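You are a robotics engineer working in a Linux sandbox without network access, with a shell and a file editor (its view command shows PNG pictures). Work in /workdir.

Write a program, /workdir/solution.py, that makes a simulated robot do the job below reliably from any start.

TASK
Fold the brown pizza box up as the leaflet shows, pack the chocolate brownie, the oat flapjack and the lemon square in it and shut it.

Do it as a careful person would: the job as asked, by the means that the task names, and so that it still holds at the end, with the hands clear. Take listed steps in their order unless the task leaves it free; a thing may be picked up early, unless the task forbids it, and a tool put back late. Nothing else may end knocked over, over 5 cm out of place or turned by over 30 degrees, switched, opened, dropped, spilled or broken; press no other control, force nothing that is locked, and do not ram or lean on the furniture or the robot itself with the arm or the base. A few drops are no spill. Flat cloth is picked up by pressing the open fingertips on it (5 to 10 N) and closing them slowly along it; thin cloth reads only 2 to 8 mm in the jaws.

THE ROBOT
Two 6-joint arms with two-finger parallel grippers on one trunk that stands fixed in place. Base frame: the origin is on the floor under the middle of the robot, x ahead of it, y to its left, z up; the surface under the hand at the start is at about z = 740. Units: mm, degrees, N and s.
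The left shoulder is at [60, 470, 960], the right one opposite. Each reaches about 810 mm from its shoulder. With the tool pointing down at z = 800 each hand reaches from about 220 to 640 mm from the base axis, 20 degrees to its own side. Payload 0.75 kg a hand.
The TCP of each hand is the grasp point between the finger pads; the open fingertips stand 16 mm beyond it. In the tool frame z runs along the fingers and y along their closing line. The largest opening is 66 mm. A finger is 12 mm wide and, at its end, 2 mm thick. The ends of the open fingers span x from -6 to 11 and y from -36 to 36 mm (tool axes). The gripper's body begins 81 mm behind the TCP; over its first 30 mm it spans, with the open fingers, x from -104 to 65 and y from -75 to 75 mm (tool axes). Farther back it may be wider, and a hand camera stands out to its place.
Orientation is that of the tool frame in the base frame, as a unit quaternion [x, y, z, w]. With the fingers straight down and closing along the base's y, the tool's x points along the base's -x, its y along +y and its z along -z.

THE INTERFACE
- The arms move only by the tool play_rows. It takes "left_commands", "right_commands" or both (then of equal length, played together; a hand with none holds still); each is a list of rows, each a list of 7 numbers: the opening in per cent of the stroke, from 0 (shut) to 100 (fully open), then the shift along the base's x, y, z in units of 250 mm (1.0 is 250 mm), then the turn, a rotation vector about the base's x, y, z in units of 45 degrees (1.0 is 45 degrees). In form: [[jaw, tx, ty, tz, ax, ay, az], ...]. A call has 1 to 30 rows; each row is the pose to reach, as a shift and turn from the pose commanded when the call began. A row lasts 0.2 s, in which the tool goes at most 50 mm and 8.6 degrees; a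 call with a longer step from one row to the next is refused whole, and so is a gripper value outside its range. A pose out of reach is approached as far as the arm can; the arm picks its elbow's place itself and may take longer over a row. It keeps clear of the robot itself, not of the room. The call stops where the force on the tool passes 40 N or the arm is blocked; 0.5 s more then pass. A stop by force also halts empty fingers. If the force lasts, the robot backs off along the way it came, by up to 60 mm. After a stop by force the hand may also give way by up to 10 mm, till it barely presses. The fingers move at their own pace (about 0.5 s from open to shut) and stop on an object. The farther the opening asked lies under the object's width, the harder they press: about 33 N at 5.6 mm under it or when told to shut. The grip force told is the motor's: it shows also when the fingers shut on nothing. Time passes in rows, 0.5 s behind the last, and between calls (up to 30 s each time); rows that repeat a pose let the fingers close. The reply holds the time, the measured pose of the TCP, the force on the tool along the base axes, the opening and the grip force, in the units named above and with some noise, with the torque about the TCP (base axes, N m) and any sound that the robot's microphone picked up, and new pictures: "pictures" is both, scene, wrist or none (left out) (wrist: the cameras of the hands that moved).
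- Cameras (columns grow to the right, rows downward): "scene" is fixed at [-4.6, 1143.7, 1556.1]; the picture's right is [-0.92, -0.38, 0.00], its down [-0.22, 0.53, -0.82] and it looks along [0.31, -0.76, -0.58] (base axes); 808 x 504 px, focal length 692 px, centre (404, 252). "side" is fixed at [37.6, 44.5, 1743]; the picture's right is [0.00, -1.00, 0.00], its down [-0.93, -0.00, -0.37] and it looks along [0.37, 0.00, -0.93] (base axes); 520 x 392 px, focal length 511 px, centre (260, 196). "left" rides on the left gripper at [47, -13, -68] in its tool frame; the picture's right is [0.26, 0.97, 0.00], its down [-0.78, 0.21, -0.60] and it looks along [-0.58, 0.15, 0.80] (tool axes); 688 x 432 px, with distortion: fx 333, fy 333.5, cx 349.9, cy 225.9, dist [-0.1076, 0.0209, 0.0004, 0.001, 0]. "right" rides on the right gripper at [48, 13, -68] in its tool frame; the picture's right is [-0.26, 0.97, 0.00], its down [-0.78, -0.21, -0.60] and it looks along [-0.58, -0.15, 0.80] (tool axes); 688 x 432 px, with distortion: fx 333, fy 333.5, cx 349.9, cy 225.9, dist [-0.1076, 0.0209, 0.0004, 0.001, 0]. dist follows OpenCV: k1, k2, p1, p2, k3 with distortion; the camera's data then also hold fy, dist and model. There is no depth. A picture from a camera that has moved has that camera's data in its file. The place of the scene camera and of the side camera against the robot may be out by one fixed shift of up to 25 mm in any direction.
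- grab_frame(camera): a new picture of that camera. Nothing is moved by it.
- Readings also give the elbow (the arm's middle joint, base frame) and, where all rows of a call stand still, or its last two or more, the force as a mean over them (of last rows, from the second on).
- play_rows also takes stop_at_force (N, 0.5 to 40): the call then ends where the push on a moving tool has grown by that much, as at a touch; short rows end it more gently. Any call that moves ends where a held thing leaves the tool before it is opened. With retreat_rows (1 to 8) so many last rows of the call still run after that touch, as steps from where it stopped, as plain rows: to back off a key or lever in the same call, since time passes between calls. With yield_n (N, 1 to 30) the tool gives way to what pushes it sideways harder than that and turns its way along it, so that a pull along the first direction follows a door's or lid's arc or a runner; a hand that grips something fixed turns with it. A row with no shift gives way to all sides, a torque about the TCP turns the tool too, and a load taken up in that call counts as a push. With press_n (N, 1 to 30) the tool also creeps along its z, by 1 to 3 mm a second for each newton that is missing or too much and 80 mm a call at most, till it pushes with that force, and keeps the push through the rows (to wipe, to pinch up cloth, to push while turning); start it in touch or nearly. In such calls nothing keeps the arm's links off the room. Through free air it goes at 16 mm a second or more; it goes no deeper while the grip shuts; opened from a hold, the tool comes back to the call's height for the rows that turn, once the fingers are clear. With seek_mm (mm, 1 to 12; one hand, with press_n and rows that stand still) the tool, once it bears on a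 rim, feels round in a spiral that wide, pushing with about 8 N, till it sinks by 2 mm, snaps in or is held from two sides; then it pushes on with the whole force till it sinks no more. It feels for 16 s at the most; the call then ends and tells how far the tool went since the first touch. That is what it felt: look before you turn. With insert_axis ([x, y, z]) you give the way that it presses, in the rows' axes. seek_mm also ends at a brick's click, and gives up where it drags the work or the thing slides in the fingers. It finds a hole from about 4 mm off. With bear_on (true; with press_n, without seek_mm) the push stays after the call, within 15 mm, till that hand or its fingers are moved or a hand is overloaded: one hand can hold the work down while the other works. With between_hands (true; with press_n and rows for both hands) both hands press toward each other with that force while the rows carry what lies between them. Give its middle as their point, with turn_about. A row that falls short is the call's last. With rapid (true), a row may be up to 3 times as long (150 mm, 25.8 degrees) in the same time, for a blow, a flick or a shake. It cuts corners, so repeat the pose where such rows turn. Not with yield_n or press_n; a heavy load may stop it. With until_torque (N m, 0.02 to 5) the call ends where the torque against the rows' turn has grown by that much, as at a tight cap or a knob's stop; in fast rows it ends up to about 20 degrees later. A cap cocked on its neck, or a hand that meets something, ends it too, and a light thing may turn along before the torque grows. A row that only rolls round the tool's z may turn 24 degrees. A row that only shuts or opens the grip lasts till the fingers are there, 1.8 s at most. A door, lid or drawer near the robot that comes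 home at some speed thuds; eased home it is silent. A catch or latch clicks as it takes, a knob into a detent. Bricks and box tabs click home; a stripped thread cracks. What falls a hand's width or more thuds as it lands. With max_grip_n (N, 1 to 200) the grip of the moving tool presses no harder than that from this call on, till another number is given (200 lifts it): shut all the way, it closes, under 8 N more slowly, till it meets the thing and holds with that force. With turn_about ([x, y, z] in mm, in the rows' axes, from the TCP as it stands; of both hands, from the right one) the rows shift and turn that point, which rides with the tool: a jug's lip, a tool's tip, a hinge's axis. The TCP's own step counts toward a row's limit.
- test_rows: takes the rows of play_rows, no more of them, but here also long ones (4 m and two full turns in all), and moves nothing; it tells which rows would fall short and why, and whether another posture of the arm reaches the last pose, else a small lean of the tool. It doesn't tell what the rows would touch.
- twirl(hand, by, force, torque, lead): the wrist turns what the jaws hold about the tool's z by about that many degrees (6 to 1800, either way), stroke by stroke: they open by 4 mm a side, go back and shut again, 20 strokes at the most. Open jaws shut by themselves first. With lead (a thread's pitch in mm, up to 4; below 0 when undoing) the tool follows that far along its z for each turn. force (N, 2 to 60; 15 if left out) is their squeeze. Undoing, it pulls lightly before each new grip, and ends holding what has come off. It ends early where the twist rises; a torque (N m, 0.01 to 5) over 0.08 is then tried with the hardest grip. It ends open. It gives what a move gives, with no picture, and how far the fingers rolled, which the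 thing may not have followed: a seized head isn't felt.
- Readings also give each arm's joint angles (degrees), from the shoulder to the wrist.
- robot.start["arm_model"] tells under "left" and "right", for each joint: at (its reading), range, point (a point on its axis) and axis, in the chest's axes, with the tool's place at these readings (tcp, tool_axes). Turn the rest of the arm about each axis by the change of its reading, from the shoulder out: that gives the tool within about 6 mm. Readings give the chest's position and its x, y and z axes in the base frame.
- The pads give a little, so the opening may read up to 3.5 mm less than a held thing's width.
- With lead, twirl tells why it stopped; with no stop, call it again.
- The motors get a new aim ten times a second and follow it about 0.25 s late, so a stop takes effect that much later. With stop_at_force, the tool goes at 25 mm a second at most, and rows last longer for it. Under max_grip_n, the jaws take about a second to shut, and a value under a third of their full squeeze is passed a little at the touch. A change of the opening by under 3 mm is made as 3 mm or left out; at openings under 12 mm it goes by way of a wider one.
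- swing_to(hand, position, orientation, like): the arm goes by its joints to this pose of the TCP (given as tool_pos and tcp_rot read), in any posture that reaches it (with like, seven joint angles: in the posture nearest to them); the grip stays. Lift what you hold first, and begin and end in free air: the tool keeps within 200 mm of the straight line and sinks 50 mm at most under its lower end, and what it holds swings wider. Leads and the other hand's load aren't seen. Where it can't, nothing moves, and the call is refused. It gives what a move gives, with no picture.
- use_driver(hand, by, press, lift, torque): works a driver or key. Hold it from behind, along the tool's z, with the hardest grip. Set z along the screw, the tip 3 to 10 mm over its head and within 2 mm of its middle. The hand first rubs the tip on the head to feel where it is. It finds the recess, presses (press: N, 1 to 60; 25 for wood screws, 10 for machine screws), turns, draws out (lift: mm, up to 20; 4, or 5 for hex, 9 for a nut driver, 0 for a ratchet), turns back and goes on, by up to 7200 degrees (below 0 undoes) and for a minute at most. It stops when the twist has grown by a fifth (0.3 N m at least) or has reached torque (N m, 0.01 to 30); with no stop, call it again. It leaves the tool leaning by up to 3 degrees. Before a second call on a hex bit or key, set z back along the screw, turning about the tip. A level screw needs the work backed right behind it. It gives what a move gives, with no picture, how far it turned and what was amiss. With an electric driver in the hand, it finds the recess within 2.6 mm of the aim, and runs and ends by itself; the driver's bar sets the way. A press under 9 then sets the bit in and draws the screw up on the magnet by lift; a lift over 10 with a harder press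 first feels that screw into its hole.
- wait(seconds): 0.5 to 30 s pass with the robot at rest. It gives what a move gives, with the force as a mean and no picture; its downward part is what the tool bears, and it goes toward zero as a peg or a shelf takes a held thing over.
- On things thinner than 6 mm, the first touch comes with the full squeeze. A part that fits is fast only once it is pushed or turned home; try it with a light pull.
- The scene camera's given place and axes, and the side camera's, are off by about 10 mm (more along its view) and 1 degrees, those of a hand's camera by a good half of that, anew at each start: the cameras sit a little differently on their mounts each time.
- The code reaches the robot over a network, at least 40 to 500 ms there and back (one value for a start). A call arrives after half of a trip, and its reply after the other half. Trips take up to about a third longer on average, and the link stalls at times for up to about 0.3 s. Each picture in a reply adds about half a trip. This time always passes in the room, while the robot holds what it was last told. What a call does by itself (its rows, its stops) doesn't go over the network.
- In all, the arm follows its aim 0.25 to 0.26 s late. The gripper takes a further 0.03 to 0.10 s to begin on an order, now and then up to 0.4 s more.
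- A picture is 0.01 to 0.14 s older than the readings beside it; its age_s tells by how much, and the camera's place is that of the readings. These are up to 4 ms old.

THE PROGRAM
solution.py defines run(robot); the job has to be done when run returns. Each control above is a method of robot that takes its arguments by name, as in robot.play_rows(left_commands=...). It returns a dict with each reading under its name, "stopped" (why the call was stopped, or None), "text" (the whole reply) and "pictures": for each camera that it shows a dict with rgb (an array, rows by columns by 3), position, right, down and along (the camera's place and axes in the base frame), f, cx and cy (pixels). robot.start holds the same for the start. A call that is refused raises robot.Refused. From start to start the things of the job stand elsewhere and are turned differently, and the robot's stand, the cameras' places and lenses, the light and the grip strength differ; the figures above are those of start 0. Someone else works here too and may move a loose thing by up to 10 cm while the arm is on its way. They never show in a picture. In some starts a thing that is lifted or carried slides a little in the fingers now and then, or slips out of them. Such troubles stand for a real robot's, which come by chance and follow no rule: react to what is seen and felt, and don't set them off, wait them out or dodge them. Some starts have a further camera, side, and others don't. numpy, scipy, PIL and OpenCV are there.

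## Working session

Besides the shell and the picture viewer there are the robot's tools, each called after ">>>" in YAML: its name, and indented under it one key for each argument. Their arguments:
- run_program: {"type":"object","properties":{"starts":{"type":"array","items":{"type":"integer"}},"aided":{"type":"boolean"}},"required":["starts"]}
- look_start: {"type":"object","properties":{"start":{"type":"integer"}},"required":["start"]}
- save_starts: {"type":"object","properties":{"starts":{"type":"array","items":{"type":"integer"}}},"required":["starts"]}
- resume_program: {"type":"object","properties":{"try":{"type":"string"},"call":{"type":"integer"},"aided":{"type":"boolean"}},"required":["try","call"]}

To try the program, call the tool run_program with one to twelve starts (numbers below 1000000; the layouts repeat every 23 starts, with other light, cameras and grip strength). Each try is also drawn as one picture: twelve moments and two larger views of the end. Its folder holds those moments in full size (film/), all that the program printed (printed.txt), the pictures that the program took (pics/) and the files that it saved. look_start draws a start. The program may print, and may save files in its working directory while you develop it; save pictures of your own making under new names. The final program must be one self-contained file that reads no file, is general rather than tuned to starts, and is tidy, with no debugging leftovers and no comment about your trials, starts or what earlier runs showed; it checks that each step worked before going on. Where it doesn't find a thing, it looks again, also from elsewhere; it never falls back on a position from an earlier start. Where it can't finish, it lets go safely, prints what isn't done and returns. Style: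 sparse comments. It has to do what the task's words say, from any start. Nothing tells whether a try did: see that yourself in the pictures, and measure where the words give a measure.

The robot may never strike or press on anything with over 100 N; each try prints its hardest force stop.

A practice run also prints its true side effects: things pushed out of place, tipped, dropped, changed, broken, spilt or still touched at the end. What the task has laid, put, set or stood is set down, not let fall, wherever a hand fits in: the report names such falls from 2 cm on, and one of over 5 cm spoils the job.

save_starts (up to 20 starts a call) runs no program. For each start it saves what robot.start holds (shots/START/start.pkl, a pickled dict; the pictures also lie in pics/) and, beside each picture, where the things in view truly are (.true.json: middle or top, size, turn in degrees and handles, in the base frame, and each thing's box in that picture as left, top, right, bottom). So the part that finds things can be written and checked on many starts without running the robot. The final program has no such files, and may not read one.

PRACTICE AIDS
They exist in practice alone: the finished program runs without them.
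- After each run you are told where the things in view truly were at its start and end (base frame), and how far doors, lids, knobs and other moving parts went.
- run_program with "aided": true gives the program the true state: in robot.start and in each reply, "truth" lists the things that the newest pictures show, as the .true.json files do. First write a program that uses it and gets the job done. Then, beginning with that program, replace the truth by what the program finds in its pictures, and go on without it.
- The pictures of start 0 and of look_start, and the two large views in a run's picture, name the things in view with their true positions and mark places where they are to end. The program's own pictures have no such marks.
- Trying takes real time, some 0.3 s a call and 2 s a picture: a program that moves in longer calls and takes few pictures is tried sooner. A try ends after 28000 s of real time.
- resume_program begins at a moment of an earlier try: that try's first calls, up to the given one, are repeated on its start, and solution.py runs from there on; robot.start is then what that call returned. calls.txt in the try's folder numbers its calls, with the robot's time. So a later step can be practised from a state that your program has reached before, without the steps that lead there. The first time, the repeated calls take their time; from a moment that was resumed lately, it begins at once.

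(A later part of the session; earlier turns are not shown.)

```bash
cd /workdir && ls && wc -l src/*.py exp/*.py mk.py && cat mk.py && cat src/core.py
```

```text
__pycache__
d.sh
dev
exp
mk.py
pics
runs
shots
solution.py
src
start0
tmp
  335 src/act.py
  127 src/box.py
  167 src/cake.py
  310 src/core.py
  110 src/dbg.py
  545 src/job.py
  241 src/see.py
    3 exp/a.py
    5 exp/b.py
   37 exp/c.py
   22 exp/d.py
    5 exp/e.py
   15 mk.py
 1922 total
import sys,pickle,py_compile,glob
# mk.py EXP [RUN STAGE]
s=''.join(open(f'/workdir/src/{f}.py').read() for f in('core','box','see','act','cake','job'))
if sys.argv[1]!='final':
    s+=open('/workdir/src/dbg.py').read()
    s+=f'STAGE={(sys.argv+[0,0])[3]!r}\n'
    if len(sys.argv)>2:
        import zlib,base64,pickletools
        s+='import zlib,base64\nBLOB=[]\n'
        for run in sys.argv[2].split(','):
            f=sorted(glob.glob(f'/workdir/runs/{run}/state_{sys.argv[3]}.pkl') or glob.glob(f'/workdir/runs/{run}*/state_{sys.argv[3]}.pkl'),key=len)[0]; blob=open(f,'rb').read()
            s+=f'BLOB.append(zlib.decompress(base64.b64decode({base64.b64encode(zlib.compress(blob))!r})))\n'
            print(f,'call',[a for o,a,p in pickletools.genops(blob) if o.name.startswith('BININT')][0])
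    s+=open(f'/workdir/exp/{sys.argv[1]}.py').read()
open('/workdir/solution.py','w').write(s); py_compile.compile('/workdir/solution.py',doraise=True)
import re
from collections import namedtuple
from contextlib import suppress
from functools import cache
from itertools import combinations, product

import numpy as np
import cv2
from scipy.optimize import least_squares, minimize
from scipy.spatial.transform import Rotation as Rot

X, Y, Z = np.eye(3)
ORIGIN = np.zeros(3)
TABLE = 740.0
JOINTS = [0, 1, 3, 4, 5, 6]
STIFF = np.array([1.2, 4.6, 6.0, 1.2, 2.0, 0.5])


class Trouble(Exception):
    pass


def vec(*a):
    return np.array(a, float)


def unit(v):
    return np.asarray(v, float) / np.linalg.norm(v)


def spin(w):
    return cv2.Rodrigues(np.radians(np.asarray(w, float)))[0]


def turn(axis, deg):
    return spin(unit(axis) * deg)


def rotvec(R):
    return Rot.from_matrix(R).as_rotvec(degrees=True)


def frame(z, y):
    z = unit(z)
    y = unit(y - z * (y @ z))
    return np.c_[np.cross(y, z), y, z]


class Arm:
    def __init__(self, rig, name):
        self.rig, self.name = rig, name
        start = rig.robot.start
        m = start['arm_model'][name]
        chest = vec(0, 0, round(start['chest position'][2], -1))
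        self.q0 = np.array(m['at'])[JOINTS]
        self.range = np.array(m['range'])[JOINTS]
        self.points = np.array(m['point'])[JOINTS] + chest
        self.axes = np.array([unit(a) for a in np.array(m['axis'])[JOINTS]])
        self.p0 = np.array(m['tcp']) + chest
        self.R0 = Rot.from_matrix(np.array(m['tool_axes']).T).as_matrix()
        R = Rot.from_quat(start[name + '_tcp_rot']).as_matrix()
        eye, axes = camera_pose(start['pictures'][name])
        self.mount = (eye - start[name + '_tool_pos']) @ R, R.T @ axes
        self.error = np.zeros(15)
        self.jaw, self.laden, self.adrift = 66.0, False, True
        self.slip = np.zeros(6)
        self.push = np.zeros(3)
        self.cmd = self.q = None

    @property
    def offset(self):
        return self.error[:6]

    @property
    def shift(self):
        return self.error[6:9]

    def camera(self, q, error):
        """The camera's true pose, given the errors of the joints, of the shoulder's place and of the camera's mount."""
        p, R, _, _ = self.chain(q + error[:6])
        return p + error[6:9] + R @ (self.mount[0] + error[9:12]), R @ spin(error[12:]) @ self.mount[1]

    def chain(self, q):
        R, t = np.eye(3), np.zeros(3)
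        P, A = np.zeros((6, 3)), np.zeros((6, 3))
        for i in range(6):
            P[i], A[i] = R @ self.points[i] + t, R @ self.axes[i]
            Q = spin(A[i] * (q[i] - self.q0[i]))
            R, t = Q @ R, Q @ (t - P[i]) + P[i]
        return R @ self.p0 + t, R @ self.R0, P, A

    def solve(self, p, R, q):
        q = np.array(q, float)
        for _ in range(30):
            p1, R1, P, A = self.chain(q)
            e = np.r_[p - p1, 3.5 * rotvec(R @ R1.T)]
            if np.abs(e).max() < 0.02:
                break
            J = np.r_[np.cross(A, p1 - P).T * np.pi / 180, 3.5 * A.T]
            d = J.T @ np.linalg.solve(J @ J.T + 0.002 * np.eye(6), e)
            q = np.clip(q + d * min(1, 25 / np.abs(d).max()), *self.range.T)
        return q, np.linalg.norm(e)

    def read(self, reply=None):
        r = reply or self.rig.last
        R = Rot.from_quat(r[self.name + '_tcp_rot']).as_matrix()
        q = np.array(r[self.name + '_joint angles'])[JOINTS]
        return self.solve(np.array(r[self.name + '_tool_pos']), R, q)[0]

    def pose(self):
        p, R, _, _ = self.chain(self.read() + self.offset)
        return p + self.shift, R

    def at(self, point):
        p, R = self.pose()
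        return p + R @ point

    def width(self):
        return self.rig.last[self.name + '_grip_width']

    def force(self):
        return np.array(self.rig.last[self.name + '_force'])

    def squeeze(self):
        return self.rig.last[self.name + '_grasp_force']

    def lead(self, q, slip, push):
        """How far the motors' aims must lie beyond the joints, against weight, friction and a push."""
        p, R, P, A = self.chain(q)
        mass = p - 110 * R[:, 2]
        sag = np.zeros(6)
        sag[1] = (np.cross(A[1], mass - P[1])[2] + np.cross(A[1], P[2] - P[1])[2]) / 800
        sag[2] = np.cross(A[2], mass - P[2])[2] / 600
        friction = vec(0.14, 0.05 + 0.75 * abs(sag[1]), 0.37, 0.2, 0.2, 0.17)
        return sag + friction * slip + self.strain(q, push)

    def strain(self, q, push):
        p, R, P, A = self.chain(q)
        return np.cross(A, p + 16 * R[:, 2] - P) @ push / 1000 / STIFF

    def swing(self, p, R):
        """Makes this the commanded pose, which after a stop is known only roughly."""
        reply = self.rig.note(self.rig.robot.swing_to(hand=self.name, position=list(p), orientation=list(Rot.from_matrix(R).as_quat()),
                                                      like=list(self.rig.last[self.name + '_joint angles'])))
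        self.cmd, self.adrift = (p, R), bool(reply['stopped'])

    def sync(self):
        if self.adrift or np.linalg.norm(self.pose()[0] - self.aim()[0]) > 12:
            p, R, _, _ = self.chain(self.read())
            self.swing(p + 8 * Z, R)
            self.q, self.slip, self.push = self.read() + self.offset, np.zeros(6), np.zeros(3)

    def aim(self, point=ORIGIN):
        p, R, _, _ = self.chain(self.q)
        return p + self.shift + R @ point, R

    def spans(self, p, R, spare=0):
        return np.linalg.norm(p - self.shift - 200 * R[:, 2] - self.points[1]) < 603 - spare

    def posture(self, p, R):
        """The joints for a pose, with the elbow up and the wrist not flipped; None if there are none."""
        if not self.spans(p, R):
            return None
        p = p - self.shift
        d = p - 200 * R[:, 2] - self.points[1]
        q = vec(-np.degrees(np.arctan2(d[1], d[0])), 20, 70, 0, 70, 0)
        S = self.chain(q)[1].T @ R
        q[5] = (np.degrees(np.arctan2(S[0, 1] - S[1, 0], S[0, 0] + S[1, 1])) + 180) % 360 - 180
        q, miss = self.solve(p, R, q)
        return q if miss < 0.5 and q[4] > 0 else None

    def ease(self, poses):
        """The least room, in degrees, that the joints have along these poses; below 0 if the arm can't follow."""
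        q = self.posture(*poses[0][:2])
        if q is None:
            return -1
        room = 90
        for p, R, *_ in poses:
            q1, miss = self.solve(p - self.shift, R, q)
            if miss > 0.5 or not self.spans(p, R) or np.abs(q1 - q).max() > 70:
                return -1
            q = q1
            room = min(room, *(q - self.range[:, 0] - 3), *(self.range[:, 1] - q - 3), 2 * q[4] - 16)
        return room

    def go(self, p, R, point=ORIGIN, jaw=None, **options):
        """Goes by the joints, through free air."""
        self.sync()
        q = self.posture(p - R @ point, R)
        if q is None:
            raise Trouble(f'the {self.name} hand cannot reach {p.round()}')
        n = int(np.abs((q - self.q) / (4, 4, 5, 7, 6, 7.5)).max()) + 2
        steps = [(self.q + (q - self.q) * t, ORIGIN, self.jaw if jaw is None else jaw) for t in np.arange(1, n + 1) / n]
        return self.follow(steps, **options)

    def move(self, *goals, speed=35.0, rate=7.0, point=ORIGIN, push=ORIGIN, jaw=None, rest=0, **options):
        """Takes a point of the tool along true poses (p, R[, push[, jaw]]); speed and rate count per row."""
        (p, R), f, q = self.aim(point), self.push, self.q
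        jaw = self.jaw if jaw is None else jaw
        steps = []
        for goal in goals:
            p1, R1 = goal[0], R if goal[1] is None else goal[1]
            f1 = goal[2] if len(goal) > 2 else push
            j0, jaw = jaw, goal[3] if len(goal) > 3 else jaw
            w = rotvec(R1 @ R.T)
            n = int(np.ceil(max(1e-3, np.linalg.norm(p1 - p) / speed, np.linalg.norm(w) / rate, np.linalg.norm(f1 - f) / 3)))
            for t in np.arange(1, n + 1) / n:
                Rt = spin(w * t) @ R
                q, miss = self.solve(p + (p1 - p) * t - Rt @ point - self.shift, Rt, q)
                if miss > 2:
                    raise Trouble(f'the {self.name} hand cannot reach {p1.round()}')
                steps.append((q, f + (f1 - f) * t, j0 + (jaw - j0) * t))
            p, R, f = p1, R1, f1
        return self.follow(steps + steps[-1:] * rest, **options)

    def follow(self, steps, **options):
        poses = []
        for q, push, jaw in steps:
            self.slip = np.clip(self.slip + (q - self.q + self.strain(q, push - self.push)) / 0.15, -1, 1)
            self.q, self.push = q, push
            poses.append((*self.chain(q - self.offset + self.lead(q, self.slip, self.push))[:2], jaw))
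        return self.play(poses, **options)

    def play(self, poses, pictures='none', **options):
        p, R = self.cmd
        rows = []
        for p1, R1, jaw in poses:
            w = rotvec(R1 @ R.T)
            n = int(np.ceil(max(1e-3, np.linalg.norm(p1 - p) / 49, np.linalg.norm(w) / 8.4)))
            rows += [(p + (p1 - p) * k / n, spin(w * k / n) @ R, jaw) for k in range(1, n + 1)]
            p, R = p1, R1
        while rows:
            p, R = self.cmd
            part = rows[:30]
            commands = [[float(np.clip(j / 0.66, 0, 100)), *((a - p) / 250), *(rotvec(B @ R.T) / 45)] for a, B, j in part]
            reply = self.rig.note(self.rig.robot.play_rows(
                **{self.name + '_commands': commands}, pictures=pictures if len(rows) <= 30 else 'none', **options))
            self.cmd, self.jaw, stop = part[-1][:2], part[-1][2], reply['stopped']
            if stop:
                self.adrift = True
                self.other().restore()
            if stop and 'left the tool' in stop and not self.laden:
                rows = rows[int(re.search(r'row (\d+)', stop)[1]) - 1:]
                self.swing(*rows[0][:2])
                return self.play(rows, pictures, **options)
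            short = [v for k, v in reply.items() if 'out of reach' in k]
            if stop or short:
                self.cmd, self.q, self.push, self.adrift = self.chain(self.read())[:2], self.read() + self.offset, ORIGIN, True
                raise Trouble(f'the {self.name} hand was stopped: {stop or short[0]}')
            rows = rows[30:]
        return reply

    def facing(self, p, toward=0, aside=0, roll=0):
        """The tool at p, tipped toward its shoulder and aside; at no roll the camera is on the shoulder's side."""
        out = unit((p - self.points[1]) * (1, 1, 0))
        across = np.cross(Z, out)
        return spin(aside * out - toward * across) @ frame(-Z, across) @ turn(Z, roll)

    def snap(self):
        self.sync()
        reply = self.grip(66, rows=1, pictures='wrist')
        return self.read(), reply['pictures'][self.name]

    def view(self, shot=None):
        q, picture = shot or self.snap()
        return View(picture, *self.camera(q, self.error), self.name)

    def gaze(self, target, R, height):
        """Brings the camera to where the target shows between the fingers, or as near to there as the arm gets."""
        ray = R @ self.mount[1] @ vec(0, -0.25, 1)
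        ideal = target + ray * height / min(ray[2], -0.6) - R @ self.mount[0]
        ideal[2] = max(ideal[2], TABLE + height - 90)
        home = vec(380, 0.55 * self.points[1][1], ideal[2])
        for t in np.arange(0, 1.01, 0.1):
            p = ideal + t * (home - ideal)
            p[0] = np.clip(p[0], 310, 570)
            if self.ease([(p, R)]) > 0:
                self.go(p, R, jaw=66)
                return True
        return False

    def park(self):
        p = vec(340, 0.8 * self.points[1][1], TABLE + 280)
        self.go(p, self.facing(p), jaw=66)

    def other(self):
        return self.rig.left if self is self.rig.right else self.rig.right

    def restore(self):
        """A stop makes both hands' commanded poses the measured ones; this takes up the former one again."""
        aim, self.cmd, self.adrift = self.cmd, self.chain(self.read())[:2], True
        self.play([(*aim, self.jaw)])

    def grip(self, jaw, rows=2, **options):
        return self.play([(*self.cmd, jaw)] * rows, **options)


class Rig:
    def __init__(self, robot):
        self.robot, self.last, self.clicks = robot, robot.start, 0
        self.arms = self.left, self.right = Arm(self, 'left'), Arm(self, 'right')

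    def note(self, reply):
        if 'left_tool_pos' in reply:
            self.last = reply
        self.clicks += sum(line.count('click') for line in reply['text'].splitlines() if line.startswith('heard'))
        return reply

    def wait(self, seconds):
        self.note(self.robot.wait(seconds=seconds))
```

```bash
cd /workdir && cat src/box.py src/see.py
```

```text
CARD = 3.0


def blank():
    """Each panel's parent, a point of its crease, its outward direction and its outline, all as the blank lies flat."""
    def both(half):
        return half + [(-x, y) for x, y in half[::-1]]

    parts = {
        'base': (None, (0, 0), (0, 0), both([(84, -89), (84, 89)])),
        'front': ('base', (0, -89), (0, -1), both([(84.3, -137), (84.3, -89)])),
        'top': ('front', (0, -137), (0, -1), both([(81, -144), (81, -137)])),
        'inner': ('top', (0, -144), (0, -1), both([(78, -190.8), (81, -144)])),
        'back': ('base', (0, 89), (0, 1), both([(84, 89), (84, 137)])),
        'lid': ('back', (0, 137), (0, 1), both([(80, 137), (80, 305)])),
        'flap': ('lid', (0, 305), (0, 1), both([(74.3, 305), (63, 344)])),
    }
    for name, s in (('left', -1), ('right', 1)):
        for part, parent, hinge, out, line in (
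                (' side', 'base', (84, 0), (1, 0), [(84, -85.7), (132, -85.7), (132, 85.7), (84, 85.7)]),
                (' tab', 'inner', (46, -190.8), (0, -1), [(30, -193.7), (62, -193.7), (62, -190.8), (30, -190.8)]),
                (' front ear', name + ' side', (108, -85.7), (0, -1), [(87, -145.5), (120, -145.5), (130, -127.5), (130, -85.7), (87, -85.7)]),
                (' back ear', name + ' side', (108, 85.7), (0, 1), [(87, 85.7), (130, 85.7), (130, 119.5), (120.3, 140), (87, 140)]),
                (' wing', 'lid', (80, 221), (1, 0), [(80, 141), (93, 147.4), (106.2, 160.8), (114.2, 175), (119.2, 185.5), (119.2, 282), (80, 297)])):
            parts[name + part] = parent, (s * hinge[0], hinge[1]), (s * out[0], out[1]), [(s * x, y) for x, y in line[::s]]
    return {name: Panel(*part) for name, part in parts.items()}


class Panel:
    def __init__(self, parent, hinge, out, outline):
        self.parent, self.hinge, self.out = parent, vec(*hinge, CARD / 2), vec(*out, 0)
        a = np.array([(*p, 0) for p in outline], float)
        b = np.roll(a, -1, 0)
        sides = np.array([unit(n) for n in np.cross(b - a, Z)])
        self.corners = np.r_[a, a + CARD * Z]
        self.normals, self.levels = np.r_[sides, [Z, -Z]], np.r_[(sides * a).sum(1), CARD, 0]
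        # Points along the edges, each with the normals of the cut side and of the face that meet there.
        rim = [(p + t * (q - p) + CARD * Z * (face > 0), n, face * Z) for p, q, n in zip(a, b, sides) for face in (1, -1)
               for count in [int(np.linalg.norm(q - p) / 5)] for t in (np.arange(count) + 0.5) / max(count, 1)]
        self.rim, self.cut, self.face = np.transpose(rim, (1, 0, 2))


PANELS = blank()


class Box:
    def __init__(self, x, y, yaw, angle=None):
        self.x, self.y, self.yaw = x, y, yaw
        self.angle = dict(angle or dict.fromkeys(PANELS, 0.0))

    @property
    def R(self):
        return turn(Z, self.yaw)

    def __call__(self, *p):
        return vec(self.x, self.y, TABLE) + self.R @ vec(*p)

    def local(self, p):
        return (p - self(0, 0, 0)) @ self.R

    def bent(self, angles):
        return Box(self.x, self.y, self.yaw, {**self.angle, **angles})

    def moved(self, x, y, yaw):
        return Box(x, y, yaw, self.angle)

    def frames(self):
        out = {'base': (self.R, self(0, 0, 0))}
        for name, panel in PANELS.items():
            if panel.parent:
                R, t = out[panel.parent]
                Q = turn(np.cross(panel.out, Z), self.angle[name])
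                out[name] = R @ Q, t + R @ (panel.hinge - Q @ panel.hinge)
        return out

    def on(self, name, p):
        """Where a point of a panel is, given as the blank lies flat."""
        R, t = self.frames()[name]
        return R @ p + t

    def corners(self):
        return [PANELS[name].corners @ R.T + t for name, (R, t) in self.frames().items()]

    def footprint(self):
        """Points of the edges that are near the table, in the box's own axes."""
        points = np.concatenate([self.local(PANELS[name].rim[::3] @ R.T + t) for name, (R, t) in self.frames().items()])
        return points[points[:, 2] < 35]

    def cast(self, eye, points):
        """How far along the rays from the eye to the points each panel is met; 1 is at the point."""
        depths = []
        for name, (R, t) in self.frames().items():
            panel = PANELS[name]
            slope = (points - eye) @ R @ panel.normals.T
            reach = (panel.levels - panel.normals @ ((eye - t) @ R)) / np.where(abs(slope) < 1e-9, 1e-9, slope)
            enter, leave = np.where(slope <= -1e-9, reach, 0).max(1), np.where(slope > -1e-9, reach, 9).min(1)
            depths.append(np.where(enter < leave, enter, np.inf))
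        return np.array(depths)

    def contour(self, eye):
        """The edges that show from the eye: points, outward normals, panels, widths of the cut side, and whether no card is behind."""
        found = []
        for i, (name, (R, t)) in enumerate(self.frames().items()):
            panel = PANELS[name]
            ray = panel.rim - (eye - t) @ R
            a, b = (ray * panel.cut).sum(1)[:, None], (ray * panel.face).sum(1)[:, None]
            normal = (abs(b) * panel.cut + abs(a) * panel.face) / np.hypot(a, b)
            cut = CARD * (a < 0) * abs(a) / np.hypot(a, b)
            found.append(np.c_[panel.rim @ R.T + t, normal @ R.T, np.full(len(ray), i), cut][a[:, 0] * b[:, 0] < 0])
        found = np.concatenate(found)
        P, N, which, cut = found[:, :3], found[:, 3:6], found[:, 6].astype(int), found[:, 7]
        far = np.linalg.norm(P - eye, axis=1)
        own, near, wide = (self.cast(eye, P + d * N) for d in (-0.3, 1.0, 4.0))
        behind = (np.minimum(near, wide).min(0) - 1) * far
        keep = (own.argmin(0) == which) & (behind > 7)
        return (P - 0.3 * cut[:, None] * N)[keep], N[keep], which[keep], cut[keep], np.isinf(behind[keep])


def carried(name):
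    """The numbers of the panels that turn with this one."""
    names = [name]
    for other, panel in PANELS.items():
        if panel.parent in names:
            names.append(other)
    return [list(PANELS).index(n) for n in names]


FINGERS = [[(0, 120), (232, 102), (235, 165), (112, 432), (0, 432)], [(455, 160), (688, 242), (688, 432), (462, 432), (430, 205)]]
BROWN = 0.17


def camera_pose(picture):
    return np.array(picture['position'], float), Rot.from_matrix(np.c_[picture['right'], picture['down'], picture['along']]).as_matrix()


class View:
    """A picture, and where its camera stood; hand names the gripper whose open fingers are in it."""

    def __init__(self, picture, p, R, hand=None):
        self.p, self.R = p, R
        self.focal, self.centre = vec(picture['f'], picture.get('fy', picture['f'])), vec(picture['cx'], picture['cy'])
        self.dist = picture.get('dist', (0,) * 5)
        self.rgb = cv2.GaussianBlur(picture['rgb'].astype(np.float32), (0, 0), 0.8)
        red, green, blue = cv2.split(self.rgb + 10)
        self.tint, self.redness, self.warmth, self.light = np.log(red / blue), np.log(red / green), red - blue, np.log(green)
        # Overexposed card is warmer than it shows.
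        self.tint += 0.1 * np.clip((red - 255) / 10, 0, 1) * np.clip((255 - blue) / 15, 0, 1)
        self.open = np.ones(red.shape, np.float32)
        for finger in FINGERS if hand else ():
            cv2.fillPoly(self.open, [np.int32([(u if hand == 'left' else 695 - u, v) for u, v in finger])], 0)
        dark = cv2.morphologyEx(np.uint8(self.rgb.max(2) < 0.36 * np.percentile(self.rgb.max(2), 95)), cv2.MORPH_OPEN, np.ones((5, 5)))
        self.clear = self.open * (1 - cv2.dilate(dark, np.ones((7, 7))))

    def project(self, P):
        Q = (P - self.p) @ self.R
        x, y = (Q[..., i] / np.maximum(Q[..., 2], 1) for i in (0, 1))
        k1, k2, p1, p2, k3 = self.dist
        r = x * x + y * y
        g = 1 + r * (k1 + r * (k2 + r * k3))
        uv = np.stack([x * g + 2 * p1 * x * y + p2 * (r + 2 * x * x), y * g + p1 * (r + 2 * y * y) + 2 * p2 * x * y], -1)
        return np.where((r > 3)[..., None], -9, uv * self.focal + self.centre - 0.5).astype(np.float32)

    def sample(self, P, *layers):
        """The layers' values at a two-dimensional array of points; 0 outside the picture."""
        uv = self.project(P)
        return [cv2.remap(layer, uv, None, cv2.INTER_LINEAR) for layer in layers]

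    def edges(self, box, reach):
        """Looks across the box's expected edges for the real ones, up to reach mm away."""
        P, N, which, cut, free = box.contour(self.p)
        uv = self.project(np.array([P, P + N]))
        pixel = 1 / np.clip(np.linalg.norm(uv[1] - uv[0], axis=1), 0.05, 20)
        step = np.maximum(0.7 * pixel, reach / 15)
        offset = step[:, None] * np.arange(-19, 20)
        warmth, tint, light, clear, opened = self.sample(
            P[:, None] + offset[..., None] * N[:, None], self.warmth, self.tint, self.light, self.clear, self.open)

        def drop(a):
            return a[:, 1:-5] + a[:, 2:-4] - a[:, 4:-2] - a[:, 5:-1]

        outline = drop(warmth) / 60 * (tint[:, :-6] > BROWN) * (tint[:, :-6] - tint[:, 6:] > 0.12) * (np.minimum(clear[:, :-6], clear[:, 6:]) > 0.99)
        inner = abs(drop(light)) / 0.25 * (np.minimum(tint[:, :-6], tint[:, 6:]) > BROWN) * (np.minimum(opened[:, :-6], opened[:, 6:]) > 0.99)
        strength = np.where(free[:, None], outline, inner)
        best = (strength * (abs(offset[:, 3:-3]) < (reach + 0.7 * pixel)[:, None]))[:, 1:-1].argmax(1) + 1
        rows = np.arange(len(P))
        a, b, c = (strength[rows, best + i] for i in (-1, 0, 1))
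        miss = offset[rows, best + 3] + step * np.clip(0.5 * (a - c) / np.minimum(a - 2 * b + c, -1e-6), -0.5, 0.5)
        shown = np.where(free, clear[:, 15:24].min(1), opened[:, 15:24].min(1)) > 0.99
        found = (b > 0.5) & (b >= np.maximum(a, c)) & (abs(miss) < reach + pixel)
        return Edges(P, N, which, free, miss, np.hypot(0.6 * pixel, 0.3 + 0.2 * cut), shown, found)


Edges = namedtuple('Edges', 'points normals which free miss noise shown found')


def fit(box, views, creases=(), reaches=(16, 10, 6, 4, 2.5, 2), firm=(0.6, 0.12), slack=(20, 10), skip=()):
    """Moves the box, the named creases and, as far as firm lets them, the cameras onto the edges in the views.

    Each crease comes with the doubt about its angle. Returns the box, the share of its outline that was met,
    and the information matrix of the unknowns.
    """
    box, count = box.bent({}), 3 + len(creases)
    spread = np.r_[slack[0], slack[0], slack[1], [creases[name] for name in creases], np.tile(np.repeat(firm, 3), len(views))]
    total = np.zeros(len(spread))
    for reach in reaches:
        frames, rows, misses, noises, shown = box.frames(), [], [], [], 0
        for i, view in enumerate(views):
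            e = view.edges(box, reach)
            use = e.found & (e.free | (reach < 3)) & ~np.isin(e.which, skip)
            P, N = e.points[use], e.normals[use]
            J = np.zeros((len(P), len(spread)))
            J[:, :2], J[:, 2] = N[:, :2], np.radians(np.cross(P - box(0, 0, 0), N)[:, 2])
            for k, name in enumerate(creases):
                (R, t), panel = frames[name], PANELS[name]
                J[:, 3 + k] = np.radians(np.cross(P - R @ panel.hinge - t, N) @ R @ np.cross(panel.out, Z)) * np.isin(e.which[use], carried(name))
            J[:, count + 6 * i:count + 6 * i + 6] = -np.c_[N, np.radians(np.cross(P - view.p, N))]
            rows.append(J)
            misses.append(e.miss[use])
            noises.append(e.noise[use] * np.where(e.free[use], 1, 3))
            shown += (e.shown & e.free).sum()
        J, miss, noise = np.concatenate(rows), np.concatenate(misses), np.concatenate(noises)
        x = np.zeros(len(spread))
        for scale in reach / np.arange(1.5, 7):
            width = np.hypot(noise, scale)
            weight = 0.2 / width ** 2 / (1 + ((miss - J @ x) / width) ** 2) ** 2
            H = J.T @ (J * weight[:, None]) + np.diag(spread ** -2.0)
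            x = np.linalg.solve(H, J.T @ (weight * miss) - total / spread ** 2)
        total += x
        box.x, box.y, box.yaw = vec(box.x, box.y, box.yaw) + x[:3]
        for name, change in zip(creases, x[3:]):
            box.angle[name] += change
        for view, change in zip(views, x[count:].reshape(-1, 6)):
            view.p, view.R = view.p + change[:3], spin(change[3:]) @ view.R
    met = sum((e.found & e.free & (abs(e.miss) < 3 * e.noise)).sum() for e in (view.edges(box, 3) for view in views))
    return box, met / max(shown, 30), H


def tally(box, views):
    """For each panel, how much of its edges should show and how much of that is found."""
    edges = [view.edges(box, 1.5) for view in views]
    return [sum(np.bincount(e.which, e.shown * np.where(e.free, 1, 0.6) * (e.found | every), len(PANELS)) for e in edges) for every in (True, False)]


def merit(box, views):
    shown, found = tally(box, views)
    return 1.5 * found.sum() - 0.5 * shown.sum()


def scan(box, views, name, low, high):
    """The box with this crease at the angle that brings out the most edges."""
    angle = box.angle[name]
    return max((box.bent({name: a}) for a in np.arange(low, high + 1, 3.0)), key=lambda b: merit(b, views) - 0.03 * abs(b.angle[name] - angle))


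def recognise(guess, views, unsure):
    """The box as the views show it, or None; unsure holds ranges for the creases that may have moved."""
    doubts = {name: 3 for name, angle in guess.angle.items() if angle or name in unsure}
    box, met, H = fit(guess, views, doubts, reaches=(25, 16, 10, 6, 4, 2.5, 2), skip=[i for name in unsure for i in carried(name)])
    if np.linalg.inv(H).diagonal()[:2].max() > 3 ** 2:
        return None
    if unsure:
        fits = []
        for shape in (box, box.bent({name: low for name, (low, _) in unsure.items()}))[:len(unsure)]:
            for name in [name for name in PANELS if name in unsure]:
                shape = scan(shape, views, name, *unsure[name])
            fits += [fit(shape, views, {**doubts, **dict.fromkeys(unsure, doubt)}, reaches=reaches)
                     for doubt, reaches in ((20, (16, 10, 6, 4, 2.5, 2)), (4, (4, 2.5, 2)))]
        box, met, _ = max(fits, key=lambda fitted: merit(fitted[0], views))
    return box if met > 0.85 else None


class Grid:
    """Square cells on a level plane."""

    def __init__(self, centre, half, cell, z=TABLE):
        self.cell, self.low = cell, np.array(centre[:2]) - half
        x, y = (self.low[i] + cell * np.arange(int(2 * np.broadcast_to(half, 2)[i] / cell) + 1) for i in (0, 1))
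        self.points = np.dstack([*np.meshgrid(x, y), np.full((len(y), len(x)), z)])

    def cover(self, shapes, eye=None):
        """The cells that convex bodies hide from the eye, or from straight above."""
        mask = np.zeros(self.points.shape[:2], np.uint8)
        for P in shapes:
            if eye is not None:
                P = eye + (P - eye) * ((eye[2] - self.points[0, 0, 2]) / np.maximum(eye[2] - P[:, 2:], 20))
            cv2.fillConvexPoly(mask, cv2.convexHull(np.int32(8 * (P[:, :2] - self.low) / self.cell)), 1, shift=3)
        return mask


def search(box, views, span, turns):
    """The place, within span mm and so many degrees, at which the box's outline covers the most card."""
    grid, inner = Grid(box(0, 70, 0), 400 + span, 4), Grid(box(0, 70, 0), 400, 4)
    cards = []
    for view in views:
        tint, clear = view.sample(grid.points, view.tint, view.clear)
        cards.append(np.clip((tint - BROWN) * 10, -1, 1) * clear)
    ranked = []
    for yaw in box.yaw + np.arange(-turns, turns + 1, 3):
        shapes = box.moved(box.x, box.y, yaw).corners()
        score = sum(cv2.matchTemplate(card, np.float32(inner.cover(shapes, view.p)), cv2.TM_CCORR) for card, view in zip(cards, views))
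        _, most, _, (i, j) = cv2.minMaxLoc(score)
        ranked.append((most, box.x + 4 * i - span, box.y + 4 * j - span, yaw))
    return box.moved(*max(ranked)[1:])


class Table:
    """Where the table's near edge runs, and how far each place on it is from the other things."""

    def __init__(self, box, views):
        self.grid = grid = Grid((450, 200), (400, 650), 4)
        card, around = (cv2.dilate(grid.cover(box.corners()), np.ones((n, n))) > 0 for n in (5, 25))
        bare, seen = np.zeros((2, *card.shape))
        for view in views:
            tint, clear = view.sample(grid.points, view.tint, view.clear)
            ring = around & ~card & (clear > 0.99)
            if ring.sum() > 300:
                bare += (clear > 0.99) & (abs(tint - np.median(tint[ring])) < 0.08)
                seen += clear > 0.99
        first = cv2.morphologyEx(np.uint8((bare > 0.5 * seen) | card), cv2.MORPH_OPEN, np.ones((9, 9))).argmax(1)
        near = (abs(grid.points[:, 0, 1] - 300) < 350) & ~card[np.arange(len(first)), first]
        self.edge = np.median(grid.points[0, first[near], 0])
        free = (bare > 0.25 * seen) | card | (grid.points[..., 0] < self.edge + 16)
        free = cv2.morphologyEx(np.uint8(free), cv2.MORPH_CLOSE, np.ones((5, 5)))
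        self.gap = grid.cell * (cv2.distanceTransform(free, cv2.DIST_L2, 5) - cv2.distanceTransform(1 - free, cv2.DIST_L2, 5))

    def room(self, box, points):
        """The least gap between points of the box and other things; a raised point may stand over the board's rim."""
        cells = np.int32(((points @ box.R.T + box(0, 0, 0))[:, :2] - self.grid.low) / self.grid.cell + 0.5)
        i, j = np.clip(cells, 0, np.array(self.gap.shape[::-1]) - 1).T
        return (self.gap[j, i] + 16 * (points[:, 2] > 14)).min()


ERRORS = vec(1, 1, 1, 3, 3, 3, 6, 4, 1.5, 4, 4, 4, 0.6, 0.6, 0.6)


def sight(box, view, rough):
    """Where a camera of unknown error stood against the flat blank, and how well that is known; None if it can't tell."""
    seen = search(box, [view], 120, 12) if rough else box
    for first in ((25,), (50, 50, 40, 30, 25), (60, 60, 40, 40, 25))[:3 if rough else 1]:
        seen, met, H = fit(seen, [view], reaches=(*first, 16, 10, 6, 4, 2.5, 2), firm=(20, 8), slack=(1e-3, 1e-3))
        if met > 0.9:
            spread = np.linalg.inv(H[3:, 3:]) + np.diag([0.4] * 3 + [0.07] * 3) ** 2
            return seen.local(view.p), seen.R.T @ view.R, np.linalg.cholesky(np.linalg.inv(spread)).T


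def calibrate(box, sights):
    """Finds the blank's place and the arms' errors that explain the sights; tells which share of them agrees."""
    arms = list(sights)

    def misses(x):
        placed, out = box.moved(*x[:3]), []
        for arm, error in zip(arms, x[3:].reshape(-1, 15)):
            for q, p, R, weight in sights[arm]:
                eye, axes = arm.camera(q, error)
                out.append(weight @ np.r_[placed(*p) - eye, rotvec(placed.R @ R @ axes.T)])
        return np.array(out)

    x = np.r_[box.x, box.y, box.yaw, np.concatenate([arm.error for arm in arms])]
    trust = np.ones((sum(map(len, sights.values())), 1))
    for _ in range(4):
        x = least_squares(lambda x: np.r_[(misses(x) * trust).ravel(), x[3:] / np.tile(ERRORS, len(arms))], x, max_nfev=4).x
        size = np.linalg.norm(misses(x), axis=1, keepdims=True)
        trust = 1 / np.sqrt(1 + (size / max(4, np.median(size))) ** 4)
    for arm, error in zip(arms, x[3:].reshape(-1, 15)):
        arm.error = error
    return box.moved(*x[:3]), np.mean(size < 7)
```

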